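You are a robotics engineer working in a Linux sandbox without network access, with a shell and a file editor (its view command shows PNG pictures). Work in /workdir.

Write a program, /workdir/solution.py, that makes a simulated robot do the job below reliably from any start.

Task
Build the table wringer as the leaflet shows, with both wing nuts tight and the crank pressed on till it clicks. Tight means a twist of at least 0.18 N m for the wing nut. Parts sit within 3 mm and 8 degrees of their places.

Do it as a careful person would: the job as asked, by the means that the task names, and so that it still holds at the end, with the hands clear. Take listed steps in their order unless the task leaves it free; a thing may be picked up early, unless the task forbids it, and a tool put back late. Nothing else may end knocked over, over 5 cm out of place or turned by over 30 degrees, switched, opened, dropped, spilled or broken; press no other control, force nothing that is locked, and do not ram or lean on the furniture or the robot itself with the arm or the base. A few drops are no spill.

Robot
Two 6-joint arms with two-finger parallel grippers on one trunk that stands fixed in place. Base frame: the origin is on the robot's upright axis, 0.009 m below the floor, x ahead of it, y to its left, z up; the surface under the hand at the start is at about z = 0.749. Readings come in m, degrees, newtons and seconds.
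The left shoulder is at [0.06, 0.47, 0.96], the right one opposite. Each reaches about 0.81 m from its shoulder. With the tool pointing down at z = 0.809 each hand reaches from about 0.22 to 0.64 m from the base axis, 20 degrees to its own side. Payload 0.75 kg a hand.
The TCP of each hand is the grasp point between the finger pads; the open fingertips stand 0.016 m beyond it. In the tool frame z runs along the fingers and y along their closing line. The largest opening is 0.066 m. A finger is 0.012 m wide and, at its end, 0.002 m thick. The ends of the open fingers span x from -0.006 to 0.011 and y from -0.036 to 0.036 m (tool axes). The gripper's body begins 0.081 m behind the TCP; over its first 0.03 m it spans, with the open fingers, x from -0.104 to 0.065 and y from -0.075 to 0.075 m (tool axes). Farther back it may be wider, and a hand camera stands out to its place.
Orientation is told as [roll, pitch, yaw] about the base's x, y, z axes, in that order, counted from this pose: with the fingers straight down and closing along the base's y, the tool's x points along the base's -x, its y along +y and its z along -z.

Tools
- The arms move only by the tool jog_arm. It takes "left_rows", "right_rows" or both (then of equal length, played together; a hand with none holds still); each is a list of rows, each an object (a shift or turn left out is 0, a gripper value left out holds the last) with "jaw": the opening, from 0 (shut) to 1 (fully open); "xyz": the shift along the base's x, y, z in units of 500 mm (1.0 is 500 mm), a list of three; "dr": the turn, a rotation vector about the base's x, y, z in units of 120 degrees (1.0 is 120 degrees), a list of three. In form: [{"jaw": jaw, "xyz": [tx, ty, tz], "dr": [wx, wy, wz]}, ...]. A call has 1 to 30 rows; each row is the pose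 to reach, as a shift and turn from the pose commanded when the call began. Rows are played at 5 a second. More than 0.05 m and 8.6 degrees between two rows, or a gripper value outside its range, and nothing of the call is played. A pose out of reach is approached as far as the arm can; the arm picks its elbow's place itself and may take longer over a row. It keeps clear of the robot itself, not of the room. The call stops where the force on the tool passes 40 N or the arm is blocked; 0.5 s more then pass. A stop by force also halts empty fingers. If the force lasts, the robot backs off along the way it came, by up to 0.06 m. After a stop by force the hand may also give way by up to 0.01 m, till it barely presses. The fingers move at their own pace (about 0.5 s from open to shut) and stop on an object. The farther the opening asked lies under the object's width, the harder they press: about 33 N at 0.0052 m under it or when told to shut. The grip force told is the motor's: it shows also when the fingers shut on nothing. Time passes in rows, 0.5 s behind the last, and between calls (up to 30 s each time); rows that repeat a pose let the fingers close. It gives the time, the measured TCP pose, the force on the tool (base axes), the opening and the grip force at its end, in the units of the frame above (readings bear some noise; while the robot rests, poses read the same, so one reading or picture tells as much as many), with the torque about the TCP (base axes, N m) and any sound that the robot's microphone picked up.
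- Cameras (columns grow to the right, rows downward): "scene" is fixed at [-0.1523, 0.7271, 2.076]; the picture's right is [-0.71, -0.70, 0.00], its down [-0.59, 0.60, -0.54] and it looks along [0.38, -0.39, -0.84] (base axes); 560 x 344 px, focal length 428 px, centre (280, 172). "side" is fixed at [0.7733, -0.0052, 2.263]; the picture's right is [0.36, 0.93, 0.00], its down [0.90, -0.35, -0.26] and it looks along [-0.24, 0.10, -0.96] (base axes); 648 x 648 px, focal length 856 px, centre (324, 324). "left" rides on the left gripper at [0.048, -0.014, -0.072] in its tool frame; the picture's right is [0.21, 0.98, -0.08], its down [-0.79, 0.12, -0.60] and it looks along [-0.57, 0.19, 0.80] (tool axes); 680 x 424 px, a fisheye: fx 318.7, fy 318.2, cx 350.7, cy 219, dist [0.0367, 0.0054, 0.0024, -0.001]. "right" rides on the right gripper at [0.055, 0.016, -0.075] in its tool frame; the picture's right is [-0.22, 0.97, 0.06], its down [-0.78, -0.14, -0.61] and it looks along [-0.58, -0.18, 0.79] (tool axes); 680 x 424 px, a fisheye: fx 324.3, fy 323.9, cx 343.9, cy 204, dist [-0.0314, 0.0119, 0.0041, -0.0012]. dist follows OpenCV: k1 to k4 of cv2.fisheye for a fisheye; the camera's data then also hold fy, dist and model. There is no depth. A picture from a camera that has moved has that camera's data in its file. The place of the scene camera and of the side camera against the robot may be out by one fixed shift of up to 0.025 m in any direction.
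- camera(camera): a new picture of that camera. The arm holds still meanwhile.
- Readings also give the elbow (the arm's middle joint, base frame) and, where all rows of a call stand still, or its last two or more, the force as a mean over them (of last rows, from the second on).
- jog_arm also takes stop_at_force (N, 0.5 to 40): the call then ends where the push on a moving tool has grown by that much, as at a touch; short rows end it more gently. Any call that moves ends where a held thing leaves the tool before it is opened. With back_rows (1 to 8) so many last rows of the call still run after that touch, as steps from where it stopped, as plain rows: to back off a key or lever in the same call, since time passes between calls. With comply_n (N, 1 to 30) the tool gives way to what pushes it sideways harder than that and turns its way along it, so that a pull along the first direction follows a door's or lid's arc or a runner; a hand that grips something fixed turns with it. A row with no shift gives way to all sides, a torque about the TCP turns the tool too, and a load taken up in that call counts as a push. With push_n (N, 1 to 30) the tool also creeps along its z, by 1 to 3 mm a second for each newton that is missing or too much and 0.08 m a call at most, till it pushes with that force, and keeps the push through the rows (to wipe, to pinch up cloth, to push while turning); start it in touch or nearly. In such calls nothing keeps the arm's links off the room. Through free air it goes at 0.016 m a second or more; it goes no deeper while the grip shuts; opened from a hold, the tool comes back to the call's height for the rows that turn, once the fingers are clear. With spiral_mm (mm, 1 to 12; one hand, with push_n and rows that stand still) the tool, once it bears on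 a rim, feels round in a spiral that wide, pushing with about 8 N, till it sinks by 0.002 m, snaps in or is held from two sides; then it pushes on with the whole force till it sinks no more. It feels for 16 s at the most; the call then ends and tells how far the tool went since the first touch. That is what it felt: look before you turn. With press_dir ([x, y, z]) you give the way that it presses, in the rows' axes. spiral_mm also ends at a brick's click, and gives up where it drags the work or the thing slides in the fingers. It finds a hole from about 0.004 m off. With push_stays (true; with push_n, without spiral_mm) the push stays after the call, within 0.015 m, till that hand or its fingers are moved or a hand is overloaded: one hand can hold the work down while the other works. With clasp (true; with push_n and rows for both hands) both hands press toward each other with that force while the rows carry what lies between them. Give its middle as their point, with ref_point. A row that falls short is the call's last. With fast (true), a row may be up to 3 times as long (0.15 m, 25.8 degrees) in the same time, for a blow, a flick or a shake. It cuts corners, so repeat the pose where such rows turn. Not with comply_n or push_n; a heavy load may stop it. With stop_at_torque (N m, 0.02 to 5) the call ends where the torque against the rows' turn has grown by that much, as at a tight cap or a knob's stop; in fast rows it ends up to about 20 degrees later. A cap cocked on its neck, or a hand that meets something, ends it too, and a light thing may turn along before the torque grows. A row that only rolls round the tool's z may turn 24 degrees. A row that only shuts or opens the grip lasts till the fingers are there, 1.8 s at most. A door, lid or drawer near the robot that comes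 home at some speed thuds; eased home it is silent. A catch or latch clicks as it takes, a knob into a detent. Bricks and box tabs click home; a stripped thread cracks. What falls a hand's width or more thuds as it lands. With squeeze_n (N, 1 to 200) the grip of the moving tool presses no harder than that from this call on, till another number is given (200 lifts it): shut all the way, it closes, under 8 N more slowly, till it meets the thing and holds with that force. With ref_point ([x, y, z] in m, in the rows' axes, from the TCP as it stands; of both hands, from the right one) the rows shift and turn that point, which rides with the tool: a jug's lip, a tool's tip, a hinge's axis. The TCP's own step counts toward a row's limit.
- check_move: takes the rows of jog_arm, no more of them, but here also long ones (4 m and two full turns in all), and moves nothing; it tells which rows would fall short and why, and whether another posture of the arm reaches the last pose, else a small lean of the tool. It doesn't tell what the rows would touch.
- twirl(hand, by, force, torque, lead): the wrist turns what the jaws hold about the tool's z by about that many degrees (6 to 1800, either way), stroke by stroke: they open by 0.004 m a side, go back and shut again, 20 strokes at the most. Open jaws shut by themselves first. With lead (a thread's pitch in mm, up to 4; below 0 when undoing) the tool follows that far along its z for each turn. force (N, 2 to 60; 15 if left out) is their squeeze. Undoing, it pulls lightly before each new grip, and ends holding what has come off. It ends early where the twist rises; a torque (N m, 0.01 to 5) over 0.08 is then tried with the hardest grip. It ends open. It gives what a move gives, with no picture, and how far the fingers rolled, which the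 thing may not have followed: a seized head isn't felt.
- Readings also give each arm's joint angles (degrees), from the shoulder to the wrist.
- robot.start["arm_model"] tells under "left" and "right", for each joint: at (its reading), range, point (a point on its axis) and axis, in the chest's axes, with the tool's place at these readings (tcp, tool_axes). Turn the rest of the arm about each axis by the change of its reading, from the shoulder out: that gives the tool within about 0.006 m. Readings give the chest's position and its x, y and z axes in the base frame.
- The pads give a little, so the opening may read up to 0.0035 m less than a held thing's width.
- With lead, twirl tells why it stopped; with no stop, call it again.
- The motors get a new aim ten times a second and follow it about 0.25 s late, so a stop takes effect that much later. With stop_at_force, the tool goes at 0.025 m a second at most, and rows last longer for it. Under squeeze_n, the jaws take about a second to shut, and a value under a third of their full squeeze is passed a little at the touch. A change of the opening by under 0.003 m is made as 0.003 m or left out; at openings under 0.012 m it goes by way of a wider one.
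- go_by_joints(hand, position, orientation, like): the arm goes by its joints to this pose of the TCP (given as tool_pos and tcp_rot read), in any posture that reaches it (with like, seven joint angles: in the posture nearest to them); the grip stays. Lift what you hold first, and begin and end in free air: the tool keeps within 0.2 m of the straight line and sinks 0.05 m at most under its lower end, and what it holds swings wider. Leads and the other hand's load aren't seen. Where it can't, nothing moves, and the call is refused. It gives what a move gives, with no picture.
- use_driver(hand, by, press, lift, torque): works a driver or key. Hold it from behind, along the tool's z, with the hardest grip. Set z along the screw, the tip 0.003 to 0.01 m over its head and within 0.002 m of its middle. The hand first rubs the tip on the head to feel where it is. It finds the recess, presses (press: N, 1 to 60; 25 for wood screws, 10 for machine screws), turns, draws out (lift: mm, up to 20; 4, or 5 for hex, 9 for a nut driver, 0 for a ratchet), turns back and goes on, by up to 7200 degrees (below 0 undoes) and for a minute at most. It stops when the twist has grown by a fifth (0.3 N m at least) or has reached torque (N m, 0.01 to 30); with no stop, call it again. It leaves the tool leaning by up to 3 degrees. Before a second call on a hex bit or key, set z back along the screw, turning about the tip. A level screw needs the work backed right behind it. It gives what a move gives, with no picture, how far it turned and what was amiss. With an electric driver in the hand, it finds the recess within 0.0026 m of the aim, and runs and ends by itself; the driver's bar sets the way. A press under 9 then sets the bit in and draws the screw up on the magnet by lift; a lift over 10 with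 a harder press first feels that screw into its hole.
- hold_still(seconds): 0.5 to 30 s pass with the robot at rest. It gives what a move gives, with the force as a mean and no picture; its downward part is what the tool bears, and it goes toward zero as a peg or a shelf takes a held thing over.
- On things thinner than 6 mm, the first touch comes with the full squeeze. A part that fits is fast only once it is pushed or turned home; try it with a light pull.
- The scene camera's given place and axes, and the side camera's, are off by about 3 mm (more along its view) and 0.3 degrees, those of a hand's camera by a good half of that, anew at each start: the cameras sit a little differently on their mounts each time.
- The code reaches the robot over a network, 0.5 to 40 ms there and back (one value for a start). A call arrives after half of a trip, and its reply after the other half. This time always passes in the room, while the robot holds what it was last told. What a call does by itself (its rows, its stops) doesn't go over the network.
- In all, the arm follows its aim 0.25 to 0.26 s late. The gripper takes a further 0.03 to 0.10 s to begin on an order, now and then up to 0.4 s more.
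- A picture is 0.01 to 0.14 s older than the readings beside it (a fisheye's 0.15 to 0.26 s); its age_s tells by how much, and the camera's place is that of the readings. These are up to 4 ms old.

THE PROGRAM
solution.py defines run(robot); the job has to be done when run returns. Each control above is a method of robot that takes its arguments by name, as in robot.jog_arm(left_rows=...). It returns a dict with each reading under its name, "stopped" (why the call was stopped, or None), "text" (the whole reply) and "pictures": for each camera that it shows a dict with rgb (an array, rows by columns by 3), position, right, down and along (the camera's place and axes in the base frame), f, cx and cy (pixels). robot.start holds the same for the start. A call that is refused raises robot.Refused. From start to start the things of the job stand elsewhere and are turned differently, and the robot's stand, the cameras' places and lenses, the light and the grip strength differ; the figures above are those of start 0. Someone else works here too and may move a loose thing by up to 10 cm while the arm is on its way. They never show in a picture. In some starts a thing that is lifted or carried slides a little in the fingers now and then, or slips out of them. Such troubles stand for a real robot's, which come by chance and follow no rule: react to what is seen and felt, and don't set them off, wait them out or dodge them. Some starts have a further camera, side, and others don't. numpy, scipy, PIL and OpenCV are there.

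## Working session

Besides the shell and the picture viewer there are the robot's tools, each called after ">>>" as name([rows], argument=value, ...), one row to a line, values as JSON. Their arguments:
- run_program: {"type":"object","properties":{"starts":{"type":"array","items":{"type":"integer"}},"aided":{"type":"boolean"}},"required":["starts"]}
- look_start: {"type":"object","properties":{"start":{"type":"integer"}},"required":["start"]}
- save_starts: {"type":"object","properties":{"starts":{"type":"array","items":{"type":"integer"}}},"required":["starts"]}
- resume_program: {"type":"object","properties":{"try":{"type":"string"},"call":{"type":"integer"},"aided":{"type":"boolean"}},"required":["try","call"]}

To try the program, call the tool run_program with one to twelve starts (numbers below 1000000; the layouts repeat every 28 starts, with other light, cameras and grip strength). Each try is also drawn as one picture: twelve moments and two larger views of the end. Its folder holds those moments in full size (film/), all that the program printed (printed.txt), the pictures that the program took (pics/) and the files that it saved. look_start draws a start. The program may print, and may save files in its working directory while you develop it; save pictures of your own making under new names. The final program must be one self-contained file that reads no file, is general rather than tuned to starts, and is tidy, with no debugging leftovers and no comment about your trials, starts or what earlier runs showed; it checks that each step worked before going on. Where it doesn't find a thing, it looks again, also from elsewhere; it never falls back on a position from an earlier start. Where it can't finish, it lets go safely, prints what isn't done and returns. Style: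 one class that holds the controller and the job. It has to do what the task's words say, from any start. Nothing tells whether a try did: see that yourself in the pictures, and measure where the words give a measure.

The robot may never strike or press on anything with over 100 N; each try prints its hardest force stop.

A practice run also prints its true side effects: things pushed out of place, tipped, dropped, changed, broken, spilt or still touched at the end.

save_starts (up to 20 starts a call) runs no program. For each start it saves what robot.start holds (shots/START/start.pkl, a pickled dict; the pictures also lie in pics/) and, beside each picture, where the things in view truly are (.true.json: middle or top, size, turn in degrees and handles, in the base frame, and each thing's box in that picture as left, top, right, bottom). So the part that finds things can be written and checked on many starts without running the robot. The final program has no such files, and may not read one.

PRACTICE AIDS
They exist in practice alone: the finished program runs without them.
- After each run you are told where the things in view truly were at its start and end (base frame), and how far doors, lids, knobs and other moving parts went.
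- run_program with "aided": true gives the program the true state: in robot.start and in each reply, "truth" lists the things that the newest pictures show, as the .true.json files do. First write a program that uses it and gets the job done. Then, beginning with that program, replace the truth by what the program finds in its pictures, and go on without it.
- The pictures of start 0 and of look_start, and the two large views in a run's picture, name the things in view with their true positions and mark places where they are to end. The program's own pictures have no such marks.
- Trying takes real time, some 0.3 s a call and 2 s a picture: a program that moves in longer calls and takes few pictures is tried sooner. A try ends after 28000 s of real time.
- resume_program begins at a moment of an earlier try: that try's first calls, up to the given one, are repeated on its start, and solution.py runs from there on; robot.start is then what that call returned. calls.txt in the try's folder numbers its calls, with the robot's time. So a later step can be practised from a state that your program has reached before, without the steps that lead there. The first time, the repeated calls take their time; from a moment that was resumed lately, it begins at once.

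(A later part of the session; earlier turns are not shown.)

```bash
cd /workdir; ls runs/017_start28 | head -50; for s in 28 33 35; do echo == $s; cat runs/017_start$s/out.txt | cut -c1-220; done
```

```text
calls.txt
ck_end_89.pkl
ck_map_67.pkl
film
film.png
out.txt
pics
printed.txt
solution.py
v0069.jpg
v0071.jpg
v0075.jpg
v0077.jpg
v0083.jpg
v0085.jpg
v0089.jpg
views.pkl
== 28
  67  117 dk 0.001 dz -4 yaw 1 lea84:4 bar145:5 gre123:6 pan117:4 cre80:4 res61:16 cra85:7 buf40:4 buf50:6 bra47:8 bra:NONE bea26:6 bea38:9 win20:3 win:NONE C cream hd -101
  67  117 == checkpoint map cpu 37
  67  117 tow 11.404050788959717 2
  67  117 LEG wing  left cost 9.1 at [416.3 308.3 752.3] tilt 42 [447.7 694.5 746.6]
  69  127   lying wing  s26 w25 n89 [-3.6  2.7  1.2  2.1  1.6 -0.1]
  71  129   lying wing  s27 w26 n100 [ 0.2  0.2  0.2  0.6  0.3 -0.1]
  72  130   grasp wing  [ 1.1 -0.1  0.2  0.   0.1  0.2]
  74  133   width wing  [-1.6  0.   0.   0.   0.   0. ]
  75  133   load wing  s32 w27 n85 [ 0.1 -0.1 -0.6  0.   0.1  0.7]
  76  137   width wing  [-1.6  0.   0.   0.   0.   0. ]
  77  137   load wing  s21 w22 n80 [ 0.  -0.1  0.1  0.  -0.8 -0.1]
  79  140   down wing  [ 1.2 -0.4  1.4  0.2 -0.4 -0. ]
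  81  142 LEG pan left cost 6.3 at [543.7 436.7 753.6] tilt 15 [652.4 476.4 745.3]
  83  148   lying pan s43 w33 n150 [-2.9 -1.6 -0.1  0.1  0.1 -0.1]
  85  150   lying pan s39 w27 n172 [ 0.3  0.5  0.7 -0.   0.1 -0.1]
  86  151   grasp pan [-0.2 -0.   0.2 -0.1 -0.1 -0. ]
  88  154   width pan [-0.1  0.   0.   0.   0.   0. ]
  89  154   load pan s38 w32 n87 [ 0.2  0.2 -0.7 -0.4  0.1 -0. ]
Traceback (most recent call last):
  File "solution.py", line 2003, in run
    try: main(J)
         ~~~~^^^
  File "solution.py", line 2024, in main
    J.advance(t,sw)
    ~~~~~~~~~^^^^^^
  File "solution.py", line 1911, in advance
    self.put_down(leg.arm, leg.stop, leg.settled)
    ~~~~~~~~~~~~~^^^^^^^^^^^^^^^^^^^^^^^^^^^^^^^^
  File "solution.py", line 1865, in put_down
    self.travel(arm, shift(z=0.025) @ pose @ inv(arm.hold))
    ~~~~~~~~~~~^^^^^^^^^^^^^^^^^^^^^^^^^^^^^^^^^^^^^^^^^^^^
  File "solution.py", line 1487, in travel
    raise Setback("it is out of reach")
<run_path>.Setback: it is out of reach
  89  154 == checkpoint end cpu 48
== 33
  62  100 dk 0.001 dz -6 yaw 0 lea94:1 bar146:3 gre107:3 pan130:3 cre111:2 res66:8 cra90:5 buf55:3 buf59:4 bra25:3 bra41:4 bea18:3 bea:NONE win22:3 win21:7 C C cream hd -91
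  62  100 == checkpoint map cpu 36
  62  100 tow 7.446513740669406 1
  62  100 LEG pan left cost 5.8 at [328.7 407.8 750.4] tilt 15 [325.8 659.2 741.9]
  64  108   lying pan s45 w28 n301 [-4.1  1.3 -0.1  0.2 -0.1 -0. ]
  66  110   lying pan s44 w32 n230 [-0.7  1.4  0.5  0.2 -0.4 -0.1]
  67  112   grasp pan [ 0.5 -0.9  0.9  0.   0.2  0.2]
  69  114   width pan [-0.3  0.   0.   0.   0.   0. ]
  70  114   load pan s41 w34 n164 [ 1.4  0.3  0.5 -1.7 -0.5  0.1]
  71  120   width pan [-0.3  0.   0.   0.   0.   0. ]
  72  120   load pan s49 w32 n163 [ 0.3  0.1 -0.4  0.3  0.  -0.2]
  74  123   down pan [-0.4 -0.6  0.1 -0.1  0.2 -0. ]
  76  125 LEG bar left cost 5.4 at [573.8 478.9 748.6] tilt 0 [542.5 592.8 741.9]
  78  130   lying bar s65 w63 n172 [-2.3  2.5 -1.8  0.4 -0.2 -0.1]
  80  132   lying bar s65 w64 n194 [-0.   0.4  0.6  0.1 -0.1 -0. ]
  81  133   grasp bar [-0.6  0.1 -0.   0.   0.1 -0.1]
  83  136   width bar [-0.6  0.   0.   0.   0.   0. ]
  84  136   load bar s68 w57 n124 [ 1.3  0.3 -1.6 -0.2  0.1  0. ]
  85  140   width bar [-0.6  0.   0.   0.   0.   0. ]
  86  140   load bar s51 w45 n128 [-0.1 -0.   0.1 -0.1 -0.1  0. ]
  88  143   down bar [ 2.   1.   0.9  0.4 -0.3 -0.3]
  90  145 == checkpoint cleared cpu 45
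  92  148   frame frame s50 w50 n632 [-2.3  3.  -0.2  0.2  0.   0.2]
  96  154   pull 198 F[-1.8  6.8 11. ] read[10.2, -15.3, -6.1] w19 frame [  1.4 -16.2   0.3  -0.7  -0.7   0.1]
  97  155   pull 189 F[-6.2 10.8 11. ] read[8.0, -14.6, -6.8] w19 frame [-1.8 -8.9  0.3 -0.4  0.1  0.3]
  98  156   pull 172 F[-6.3 13.  11. ] read[9.3, -15.9, -6.6] w19 frame [-1.  -8.6  0.7 -0.4 -0.   0.1]
  99  158   pull 155 F[-7.  15.4 11. ] read[9.9, -16.9, -9.5] w19 frame [-1.  -4.3  0.4 -0.   0.2 -0. ]
 100  159   pull 134 F[-6.6 16.5 11. ] read[6.9, -16.4, -8.7] w19 frame [-0.3 -3.5  0.6 -0.1  0.2 -0.2]
 101  160   pull 113 F[-6.6 17.4 11. ] read[10.6, -17.7, -14.0] w19 frame [ 0.2 -3.1  0.5 -0.1  0.  -0.2]
 102  162   pull 91 F[-7.2 18.3 11. ] read[8.6, -17.1, -10.0] w19 frame [ 0.5 -2.   0.4  0.1  0.1 -0.4]
 103  163   pull 68 F[-7.8 18.9 11. ] read[11.3, -17.9, -8.3] w19 frame [-0.  -1.6  0.4 -0.   0.1 -0.2]
 104  164   pull 44 F[-7.6 19.3 11. ] read[6.0, -15.4, -9.9] w19 frame [-1.2  4.1 -0.1  0.2  0.3 -0.5]
 105  166   pull 15 F[-6.4 18.2 11. ] read[5.6, -12.3, -16.9] w19 frame [-2.5  8.8  0.8  0.2  0.5  0.1]
 109  170   frame frame s53 w49 n646 [-1.2  5.1  1.3  0.1 -0.   0.2]
 109  170 pulled [-19.3   7.2   0.    0.    0.   -7.4]
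 109  170 == checkpoint pan1 cpu 45
 109  170 LEG pan left cost 0.8 at [325.8 659.2 750.3] tilt 0 seat
 111  174   lying pan s50 w49 n341 [-5.1 -0.1  1.8  0.4  0.1 -0.2]
 113  175   lying pan s46 w42 n234 [-0.3 -0.5  0.8  0.   0.2 -0.1]
 114  177   grasp pan [-0.2  0.5  0.1  0.3 -0.1 -0.1]
 116  180   width pan [-0.3  0.   0.   0.   0.   0. ]
 117  180   load pan s43 w37 n165 [ 0.3  0.4  0.7 -0.3  0.2  0. ]
 118  185   width pan [-0.3  0.   0.   0.   0.   0. ]
 119  185   load pan s34 w33 n168 [-0.2  0.1  2.4  0.1  2.6 -0. ]
 119  185   frame frame s47 w25 n68 [-4.2  1.2  0.8 -0.2  0.2 -0.2]
 119  185   lineup pan [ 2.9  1.8  6.2  0.1 -2.6  0.2]
 120  186   width pan [-0.3  0.   0.   0.   0.   0. ]
 121  186   load pan s34 w31 n168 [ 0.1  0.   0.5 -0.3 -0.   0.1]
 121  186   frame frame s59 w43 n61 [-4.4  2.3  0.6 -0.3  0.4 -0.2]
 121  186   lineup pan [ 0.5 -0.8  0.4 -0.1  0.2  0. ]
 122  188   lower 0 pan [ 0.4 -1.1  0.4 -0.2  0.1  0.2]
 123  189   lower -1 pan [ 0.4 -0.9  1.  -0.1 -0.   0.2]
 125  191 == checkpoint bea1 cpu 47
 125  191 LEG beari right cost 7.3 at [ 293.5 -288.8  751.3] tilt 0 [292.8 -75.5 741.9]
 128  198   lying beari s38 w34 n157 [-7.4 -5.8  1.8 -0.  -0.1 -0.5]
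 130  200   lying beari s39 w36 n191 [-0.3  0.3  1.2  0.  -0.1  0.1]
 131  201   grasp beari [ 0.   0.1 -0.2 -0.3  0.  -0.1]
 133  204   width beari [-0.8  0.   0.   0.   0.   0. ]
 134  204   load beari s36 w34 n161 [ 0.1 -0.4 -1.1 -0.1  0.1 -0.1]
 135  206   width beari [-0.8  0.   0.   0.   0.   0. ]
 136  206   load beari s36 w33 n160 [ 0.2  0.2 -0.3 -0.5 -0.5  0.1]
 138  209   down beari [ 1.3 -0.6  4.4 -0.  -0.   0.4]
 140  212 LEG beari left cost 1.2 at [292.8 -75.5 751.3] tilt 15 seat
 143  218   lying beari s31 w30 n179 [ 4.1  3.7  0.5 -0.   0.1 -0. ]
 145  219   lying beari s34 w33 n212 [-0.4  0.2  0.2 -0.   0.1 -0.1]
 146  221   grasp beari [ 0.3  0.7 -0.1  0.1 -0.  -0.1]
 148  224   width beari [-0.4  0.   0.   0.   0.   0. ]
 149  224   load beari s53 w50 n165 [-0.3  0.1  1.2  0.3 -0.   0.5]
 150  228   width beari [-0.4  0.   0.   0.   0.   0. ]
 151  228   load beari s45 w42 n164 [-0.3  0.1  0.7  0.4 -0.8 -0.4]
 151  228   frame frame s54 w45 n619 [-0.6  0.4  1.   0.1 -0.  -0.3]
 151  228   lineup beari [ 1.   2.  14.4  1.2 -0.8  0.7]
 153  230   width beari [-0.4  0.   0.   0.   0.   0. ]
 154  230   load beari s45 w44 n167 [-0.3  0.1  0.5  0.3 -0.4 -0.1]
 154  230   frame frame s54 w46 n640 [-0.7  0.7  1.1  0.1 -0.  -0.3]
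 154  230   lineup beari [ 0.1  0.8  0.7  0.4 -0.6  0.4]
 155  232   lower 103 beari [ 0.2 -0.5  0.8  0.   0.1 -0.1]
 156  234   lower 57 beari [ 0.1 -0.4 -0.2  0.1  0.2 -0.3]
 158  237 == checkpoint bea-1 cpu 51
 190  272 LEG beari right cost 11.9 at [563.2 -50.  752.7] tilt 30 [462.6  15.4 741.9]
 192  276   lying beari s43 w42 n153 [-2.  -0.   0.9 -0.2 -0.  -0.3]
 194  278   lying beari s44 w43 n182 [ 0.5  0.4  0.5 -0.1 -0.   0.1]
 195  279   grasp beari [-0.5  0.2  0.1 -0.1 -0.2  0.1]
 197  282   width beari [-1.3  0.   0.   0.   0.   0. ]
 198  282   load beari s41 w38 n128 [-0.2 -0.1 -0.4  0.4  0.3  0.5]
Traceback (most recent call last):
  File "solution.py", line 2003, in run
    try: main(J)
         ~~~~^^^
  File "solution.py", line 2030, in main
    while not J.advance(t): pass
              ~~~~~~~~~^^^
  File "solution.py", line 1911, in advance
    self.put_down(leg.arm, leg.stop, leg.settled)
    ~~~~~~~~~~~~~^^^^^^^^^^^^^^^^^^^^^^^^^^^^^^^^
  File "solution.py", line 1865, in put_down
    self.travel(arm, shift(z=0.025) @ pose @ inv(arm.hold))
    ~~~~~~~~~~~^^^^^^^^^^^^^^^^^^^^^^^^^^^^^^^^^^^^^^^^^^^^
  File "solution.py", line 1487, in travel
    raise Setback("it is out of reach")
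<run_path>.Setback: it is out of reach
 198  282 == checkpoint end cpu 55
== 35
  50   88 dk -0.002 dz 0 yaw 0 lea86:5 bar156:1 gre139:1 pan114:2 cre122:1 res61:23 cra97:1 buf39:1 buf35:1 bra50:3 bra29:3 bea36:2 bea40:1 win18:3 win14:2 cream hd -94
  50   88 == checkpoint map cpu 30
  50   88 tow 8.141794412932642 1
  50   88 LEG pan left cost 5.7 at [457.7 311.3 742.4] tilt 0 [400.6 637.6 733.3]
  52   97   lying pan s29 w29 n202 [-1.7  3.7  0.3 -0.1  0.2 -1. ]
  54   98   lying pan s25 w19 n183 [ 0.2  0.8  0.5 -0.1  0.   0.4]
  56  101   grasp pan [-0.1  1.2  1.1  0.4  0.3 -0.5]
  58  103   width pan [-0.2  0.   0.   0.   0.   0. ]
  59  103   load pan s34 w25 n94 [-0.  -0.4  1.1 -0.9 -1.1  0.2]
  60  107   width pan [-0.2  0.   0.   0.   0.   0. ]
  61  107   load pan s46 w25 n94 [-0.1  0.5  0.3 -0.2 -0.  -0. ]
  63  110   down pan [-1.2 -1.  -0.2  0.2 -0.1  0. ]
  65  113 LEG bar left cost 5.8 at [529.9 564.3 739.7] tilt 15 [572.  624.1 733.3]
  67  119   lying bar s60 w57 n158 [-0.3  0.8  1.7  0.2  0.  -0.2]
  69  121   lying bar s62 w60 n161 [-0.2 -0.6 -0.6  0.1  0.   0.1]
  71  123   grasp bar [ 0.3  0.1 -1.7 -0.6  0.  -0.3]
  73  126   width bar [-0.5  0.   0.   0.   0.   0. ]
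  74  126   load bar s73 w54 n105 [-0.3 -0.   0.4 -0.3  0.2 -0.3]
  75  132   width bar [-0.5  0.   0.   0.   0.   0. ]
  76  132   load bar s64 w48 n102 [-1.  -0.   0.   0.3  0.2  0.1]
  78  135   down bar [ 2.3  0.4  1.   0.2 -0.5 -0.1]
  80  138 == checkpoint cleared cpu 37
  82  141   frame frame s52 w48 n630 [ 0.9  0.6  0.5 -0.  -0.1  0.1]
  86  147   pull 327 F[-0.  7. 11.] read[8.3, -18.4, -7.6] w19 frame [ -5.9 -16.5   0.   -0.8  -0.7   0.1]
  87  148   pull 318 F[-3.2 12.1 11. ] read[8.0, -20.2, -5.3] w19 frame [ -8.6 -11.    0.   -0.6   0.1   0.6]
  88  149   pull 304 F[-0.3 12.9 11. ] read[2.1, -19.2, -6.2] w19 frame [ -7.7 -12.7  -0.   -0.4   0.1   0.3]
  89  151   pull 292 F[ 1.1 14.8 11. ] read[3.9, -18.3, -10.4] w19 frame [-1.9 -2.4  0.1 -0.2  0.1 -0.3]
  90  152   pull 270 F[ 1.9 15.  11. ] read[5.5, -21.0, -12.9] w19 frame [-0.9 -6.5 -0.  -0.6 -0.1 -0.2]
  91  154   pull 251 F[-0.3 17.3 11. ] read[5.6, -21.2, -7.3] w19 frame [-1.5 -3.7  0.3 -0.3 -0.2 -0.1]
  92  155   pull 230 F[-0.3 18.  11. ] read[3.3, -19.3, -6.2] w19 frame [-0.9 -3.8  0.1 -0.1 -0.1 -0.4]
  93  156   STOP jog_arm stopped in row 4 (left hand): the arm was blocked; the commanded pose is now the measured one
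  93  156   pull 209 F[-0.8 19.  11. ] read[-2.1, 1.1, -0.8] w19 frame [-0.7 -5.1 -0.5 -0.1 -0.3 -0.3]
  97  161   frame frame s56 w51 n586 [ 1.5 -0.   0.7 -0.  -0.   0.2]
  97  161 pulled [ -20.5 -188.1    0.     0.     0.    -9.7]
  97  161 == checkpoint pan1 cpu 38
  97  161 LEG pan left cost 0.7 at [400.6 637.6 741.7] tilt 0 seat
 100  166   lying pan s32 w29 n266 [-0.9  2.2  1.5 -0.6  0.   0.3]
 102  167   lying pan s42 w35 n271 [-1.5 -3.  -1.9  0.8 -0.6 -0. ]
 106  171   grasp pan [-0.1 -1.   0.7 -0.2  0.   0.2]
 108  174   width pan [-0.2  0.   0.   0.   0.   0. ]
 109  174   load pan s33 w13 n142 [-2.8  0.  -1.7  1.7 -0.8  0.8]
 111  182   width pan [-0.2  0.   0.   0.   0.   0. ]
 112  182   load pan s22 w17 n132 [ 3.2 -0.1  4.  -0.9  2.5 -0.8]
 112  182   frame frame s51 w43 n37 [-0.8  0.  -2.5 -0.1 -0.1 -0.2]
 112  182   lineup pan [ 1.8  0.9 10.5 -0.6 -2.7  0.5]
 114  184   width pan [-0.2  0.   0.   0.   0.   0. ]
 115  184   load pan s21 w22 n126 [ 0.6  0.   1.3 -0.1  0.9  0.1]
 115  184   frame frame s54 w44 n34 [-0.8  0.  -2.8 -0.1 -0.2 -0.1]
 115  184   lineup pan [ 1.1 -1.9 -0.  -0.1 -0.3  0.3]
 117  186   width pan [-0.2  0.   0.   0.   0.   0. ]
 118  186   load pan s26 w22 n127 [ 0.3  0.1  0.7 -1.  -0.7  0.1]
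 118  186   frame frame s35 w33 n33 [-0.6  0.1 -1.1 -0.1 -0.1 -0.2]
 118  186   lineup pan [-0.3  0.2 -3.7 -1.1  0.4  0.2]
 119  187   width pan [-0.2  0.   0.   0.   0.   0. ]
 120  187   load pan s23 w26 n139 [-1.9 -0.1  0.6 -0.1 -0.1  0.4]
 120  187   frame frame s47 w40 n35 [-1.   0.1 -3.  -0.2 -0.2 -0. ]
 120  187   lineup pan [-3.1 -0.8  2.1  0.1  0.4 -0.4]
 122  190   lower 0 pan [-0.  -0.6  3.9 -0.2 -0.  -0. ]
 123  191   lower -1 pan [-0.1 -1.   4.9 -0.3 -0.   0. ]
 125  193 == checkpoint bea1 cpu 40
 125  193 LEG beari right cost 11.2 at [ 610.5 -338.2  742.5] tilt 15 [414.  -53.8 733.3]
 128  200   lying beari s37 w38 n132 [-1.1 -0.9 -0.7 -0.1  0.1  0.2]
 130  201   lying beari s32 w25 n148 [-0.3 -0.1  0.5 -0.   0.  -0.1]
 131  203   grasp beari [ 0.2  0.3  0.8  0.1  0.1 -0. ]
 133  206   width beari [-0.3  0.   0.   0.   0.   0. ]
 134  206   load beari s38 w35 n144 [ 1.2 -0.3  0.6  0.2  1.2 -0.1]
 136  214   width beari [-0.3  0.   0.   0.   0.   0. ]
 137  214   load beari s31 w32 n145 [ 0.3  0.  -0.4 -0.2 -0.7 -0.4]
 139  217   down beari [ 0.1 -0.4 -1.  -0.2  0.1 -0.5]
 141  220 LEG beari left cost 4.7 at [414.  -53.8 742.7] tilt 15 seat
 144  229   lying beari s35 w35 n137 [ 0.4  0.  -0.8  0.  -0.  -1. ]
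 146  231   lying beari s37 w32 n157 [ 0.  -0.1 -0.3  0.   0.   0. ]
 149  234   grasp beari [ 3.1  0.9 -0.5  0.   0.  -0.1]
 151  237   width beari [-0.3  0.   0.   0.   0.   0. ]
 152  237   load beari s45 w45 n140 [ 0.8 -0.   0.1 -0.2  0.5  0. ]
 153  244   width beari [-0.3  0.   0.   0.   0.   0. ]
 154  244   load beari s42 w37 n137 [ 0.1  0.1 -0.1  0.2 -1.4  0.1]
 154  244   frame frame s50 w38 n444 [ 0.7  0.3  0.1  0.  -0.   0.1]
 154  244   lineup beari [ 3.5 -1.6 11.7 -1.2  0.1  0.1]
 156  246   width beari [-0.3  0.   0.   0.   0.   0. ]
 157  246   load beari s42 w38 n131 [ 0.  -0.  -0.1 -0.  -0.2  0.1]
 157  246   frame frame s50 w41 n493 [ 0.6  0.3  0.1 -0.  -0.   0. ]
 157  246   lineup beari [-1.2 -1.5 11.1 -1.3  0.3 -0.1]
 159  249   width beari [-0.3  0.   0.   0.   0.   0. ]
 160  249   load beari s45 w44 n141 [-0.2  0.   0.3 -0.1  0.7 -0.2]
 160  249   frame frame s47 w38 n496 [ 0.2  0.4 -0.2  0.   0.1  0. ]
 160  249   lineup beari [-0.   1.5 -1.2  1.1 -0.  -0. ]
 162  251   width beari [-0.3  0.   0.   0.   0.   0. ]
 163  251   load beari s43 w42 n140 [-0.1 -0.   0.1 -0.   0.3 -0.1]
 163  251   frame frame s49 w42 n473 [ 0.4 -0.   0.2 -0.   0.1  0. ]
 163  251   lineup beari [ 0.8  0.8 -1.6  0.2  0.1  0. ]
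 164  252   lower 103 beari [-0.1 -0.2  2.9  0.2  0.   0.1]
 165  254   lower 57 beari [0.4 0.  4.5 0.3 0.1 0.2]
 167  257 == checkpoint bea-1 cpu 44
 167  257 LEG beari right cost 10.6 at [ 551.1 -191.4  742.5] tilt 15 [414.  -53.8 733.3]
 170  264   lying beari s36 w35 n131 [-2.   0.5 -0.4  0.1  0.1  0.3]
 172  266   lying beari s33 w30 n141 [ 0.1  0.2 -0.1  0.1  0.  -0.1]
 173  267   grasp beari [-0.7  1.   0.7  0.1  0.3  0.2]
 175  270   width beari [-0.6  0.   0.   0.   0.   0. ]
 176  270   load beari s35 w33 n144 [ 0.7 -0.3  0.4  0.2  2.   0.2]
 177  272   width beari [-0.6  0.   0.   0.   0.   0. ]
 178  272   load beari s32 w32 n143 [ 0.1  0.2  0.1 -0.  -1.1  0. ]
 180  275   down beari [ 0.7 -0.7 -1.3 -0.1  0.2 -0.3]
 182  278 LEG beari left cost 4.2 at [414.  -53.8 742.7] tilt 15 seat
 185  286   lying beari s34 w35 n134 [ 1.8  0.2 -0.6  0.  -0.   0.4]
 187  288   lying beari s39 w36 n164 [-0.4 -0.1 -0.4  0.1 -0.  -0.2]
 191  292   grasp beari [ 1.7 -2.1  2.5 -0.4  0.4  0.1]
 193  295   width beari [-0.3  0.   0.   0.   0.   0. ]
 194  295   load beari s47 w44 n140 [1.  0.  0.5 0.4 0.7 0.4]
 195  298   width beari [-0.3  0.   0.   0.   0.   0. ]
 196  298   load beari s47 w45 n130 [-0.3  0.1  0.5 -0.1  0.1 -0.3]
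 196  298   frame frame s53 w41 n440 [-1.1  0.8  0.4  0.5 -0.3  0. ]
 196  298   lineup beari [ 3.4 -2.   5.3  0.8  0.2  0.2]
 198  300   width beari [-0.3  0.   0.   0.   0.   0. ]
 199  300   load beari s49 w44 n138 [-0.   0.  -0.   0.2  0.3 -0. ]
 199  300   frame frame s56 w47 n476 [-0.3  0.3  1.5  0.4 -0.3  0.1]
 199  300   lineup beari [-1.  -0.8  4.8 -1.2  0.5 -0. ]
 201  303   width beari [-0.3  0.   0.   0.   0.   0. ]
 202  303   load beari s48 w43 n139 [ 0.  -0.  -0.  -0.1 -0.   0. ]
 202  303   frame frame s54 w42 n430 [-1.   0.9  0.7  0.5 -0.2  0. ]
 202  303   lineup beari [-1.4 -0.8  3.3  0.2  0.4 -0. ]
 203  304   width beari [-0.3  0.   0.   0.   0.   0. ]
 204  304   load beari s48 w41 n140 [-0.1  0.   0.1 -0.   0.1 -0. ]
 204  304   frame frame s54 w46 n423 [-0.5  0.7  0.8  0.5 -0.3  0. ]
 204  304   lineup beari [-0.6  0.1 -0.7  0.4  0.2 -0.1]
 205  306   lower 103 beari [ 0.5 -0.3  0.3  0.2  0.  -0.2]
 206  308   lower 57 beari [ 0.2 -0.2 -2.   0.1 -0.2 -0.1]
 208  310 == checkpoint cre1 cpu 48
 208  310 LEG cream left cost 1.9 at [350.8  15.3 753.5] tilt 20 seat
 210  314   lying cream s28 w27 n113 [ 0.8 -2.1 -0.7 -0.4  0.  -0.4]
 212  316   lying cream s26 w26 n109 [ 0.3  0.1  0.4 -0.9  0.1 -0.6]
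 213  317   grasp cream [-0.2 -0.2  1.5  0.3 -0.   0. ]
 215  320   width cream [-0.4  0.   0.   0.   0.   0. ]
 216  320   load cream s28 w30 n80 [ 0.5 -0.  -3.2 -0.1  1.1 -0.5]
 217  326   width cream [-0.4  0.   0.   0.   0.   0. ]
 218  326   load cream s38 w35 n83 [ 0.9 -0.  -0.6 -0.   0.2 -0. ]
 218  326   frame frame s49 w48 n108 [ 1.2  1.3  0.5  0.1 -0.2 -0.3]
 218  326   lineup cream [-1.9  0.9 19.6 -0.2  0.4  0.4]
 220  330   width cream [-4.  0.  0.  0.  0.  0.]
 221  330   load cream s23 w24 n78 [-1.5 -0.8 -4.2 -0.8 -3.4 -0.6]
 221  330   frame frame s60 w35 n71 [ 0.7  1.4  0.4  0.  -0.4 -0.3]
 221  330   lineup cream [-2.7  2.4 -9.7  1.6 -3.5  0.5]
 223  332   width cream [-4.  0.  0.  0.  0.  0.]
 224  332   load cream s41 w38 n77 [-0.5  0.7 -6.1  1.   0.2  0.3]
 224  332   frame frame s65 w42 n59 [ 1.   1.9  0.6  0.1 -0.4 -0.3]
 224  332   lineup cream [-1.1  3.  -2.8  0.1  0.1  0.1]
 226  334   width cream [-4.  0.  0.  0.  0.  0.]
 227  334   load cream s40 w38 n75 [ 0.4  0.  -0.1  0.   0.2  0. ]
 227  334   frame frame s63 w40 n62 [ 0.9  1.8  0.5  0.1 -0.3 -0.3]
 227  334   lineup cream [-0.7  3.1 -1.6  1.3 -0.   0.2]
 230  338   lower 77 cream [-2.1 -8.4 19.8 -2.2  0.3 -0.2]
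 231  339   width cream [-5.3  0.   0.   0.   0.   0. ]
 232  339   load cream s41 w36 n71 [-1.4  0.1 -7.4  0.1 -0.2 -0.3]
 232  339   frame frame s62 w43 n54 [ 1.2  2.4  0.9  0.2 -0.1 -0.3]
 232  339   lineup cream [-2.9 -1.2  0.4 -0.5  0.   0.1]
 234  341   width cream [-5.3  0.   0.   0.   0.   0. ]
 235  341   load cream s44 w38 n76 [ 0.2 -0.  -0.1 -0.  -0.   0. ]
 235  341   frame frame s64 w42 n52 [ 1.2  2.4  0.6  0.2  0.  -0.3]
 235  341   lineup cream [-3.   1.8 -0.8 -0.4 -0.   0.1]
 237  343   width cream [-5.3  0.   0.   0.   0.   0. ]
 238  343   load cream s43 w37 n76 [ 0.2 -0.  -0.1 -0.  -0.   0. ]
 238  343   frame frame s62 w38 n54 [ 1.1  2.4  0.8  0.2  0.  -0.3]
 238  343   lineup cream [-3.   2.  -1.  -0.4  0.   0.2]
 240  345   width cream [-5.3  0.   0.   0.   0.   0. ]
 241  345   load cream s43 w36 n75 [ 0.1 -0.   0.  -0.   0.   0. ]
 241  345   frame frame s65 w46 n52 [ 0.9  2.3  1.   0.2 -0.  -0.3]
 241  345   lineup cream [-2.5  1.5 -0.7 -0.4  0.   0.1]
 244  348   lower 77 cream [ -0.9 -13.   25.5  -2.9   0.6   0.2]
 245  350   width cream [-5.8  0.   0.   0.   0.   0. ]
 246  350   load cream s39 w35 n74 [-0.6 -0.  -1.9 -0.  -0.5 -0. ]
 246  350   frame frame s40 w31 n90 [ 1.5  2.4  0.7  0.2 -0.1 -0.4]
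 246  350   lineup cream [ 0.2 -3.2  2.3  0.1 -0.3  0.2]
 248  352   width cream [-5.8  0.   0.   0.   0.   0. ]
 249  352   load cream s39 w34 n71 [-0.2  0.   0.   0.  -0.  -0. ]
 249  352   frame frame s56 w36 n65 [ 1.3  2.6  0.9  0.2 -0.1 -0.4]
 249  352   lineup cream [ 1.1 -0.7  2.   0.  -0.3  0.1]
 251  354   width cream [-5.8  0.   0.   0.   0.   0. ]
 252  354   load cream s40 w34 n72 [-0.2  0.   0.   0.  -0.1 -0. ]
 252  354   frame frame s45 w34 n88 [ 1.7  2.4  0.6  0.2 -0.1 -0.4]
 252  354   lineup cream [ 1.3  1.4  0.6 -0.1 -0.5  0.1]
 254  355   width cream [-5.8  0.   0.   0.   0.   0. ]
 255  355   load cream s39 w35 n73 [-0.4  0.   0.1  0.   0.  -0. ]
 255  355   frame frame s39 w32 n98 [ 1.9  2.   0.7  0.2 -0.1 -0.4]
 255  355   lineup cream [ 2.4 -0.8  2.2 -0.5 -0.5  0.2]
 258  359   lower 77 cream [  1.4 -11.   21.   -2.7   0.3   0.3]
 259  360   width cream [-7.4  0.   0.   0.   0.   0. ]
 260  360   load cream s23 w26 n69 [-1.1 -0.4 -3.9 -1.  -2.6 -0.1]
 260  360   frame frame s38 w31 n94 [ 2.   2.4  0.6  0.2 -0.1 -0.4]
 260  360   lineup cream [ 0.6 -1.2 -3.8  1.6 -2.7  0.6]
 262  363   width cream [-7.4  0.   0.   0.   0.   0. ]
 263  363   load cream s37 w32 n60 [-0.7  0.3 -4.   1.1  1.1  0.3]
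 263  363   frame frame s38 w29 n82 [ 1.4 -0.3  0.1  0.  -0.1 -0.5]
 263  363   lineup cream [ 3.4  2.4  1.8 -0.7  0.5  0.2]
 265  365   width cream [-7.4  0.   0.   0.   0.   0. ]
 266  365   load cream s36 w31 n59 [-0.1 -0.   0.  -0.   0.1  0.1]
 266  365   frame frame s40 w37 n83 [ 2.2  2.1  0.7  0.2 -0.1 -0.3]
 266  365   lineup cream [ 2.3 -2.6  7.1 -0.7  0.2 -0. ]
 268  367   width cream [-7.4  0.   0.   0.   0.   0. ]
 269  367   load cream s36 w32 n63 [-0.4  0.   0.   0.1 -1.1 -0.1]
 269  367   frame frame s40 w38 n85 [ 2.1  1.4  0.5  0.2 -0.1 -0.4]
 269  367   lineup cream [ 2.   0.6  1.5 -0.3 -1.4  0.1]
 272  371   lower 77 cream [-0.7 -9.6 20.4 -2.2  0.4  0.4]
 273  372   width cream [-9.  0.  0.  0.  0.  0.]
Traceback (most recent call last):
  File "solution.py", line 2003, in run
    try: main(J)
         ~~~~^^^
  File "solution.py", line 2030, in main
    while not J.advance(t): pass
              ~~~~~~~~~^^^
  File "solution.py", line 1914, in advance
    self.insert(leg.arm, seats[efforts[leg.choice].argmin()])
    ~~~~~~~~~~~^^^^^^^^^^^^^^^^^^^^^^^^^^^^^^^^^^^^^^^^^^^^^^
  File "solution.py", line 1895, in insert
    base = self.line_up(arm, seat @ shift(z=lined_up))
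  File "solution.py", line 1876, in line_up
    base = self.see_frame(self.check_load(arm))
                          ~~~~~~~~~~~~~~~^^^^^
  File "solution.py", line 1854, in check_load
    raise Setback("it is not held as it should be")
<run_path>.Setback: it is not held as it should be
 273  372 == checkpoint end cpu 52
```

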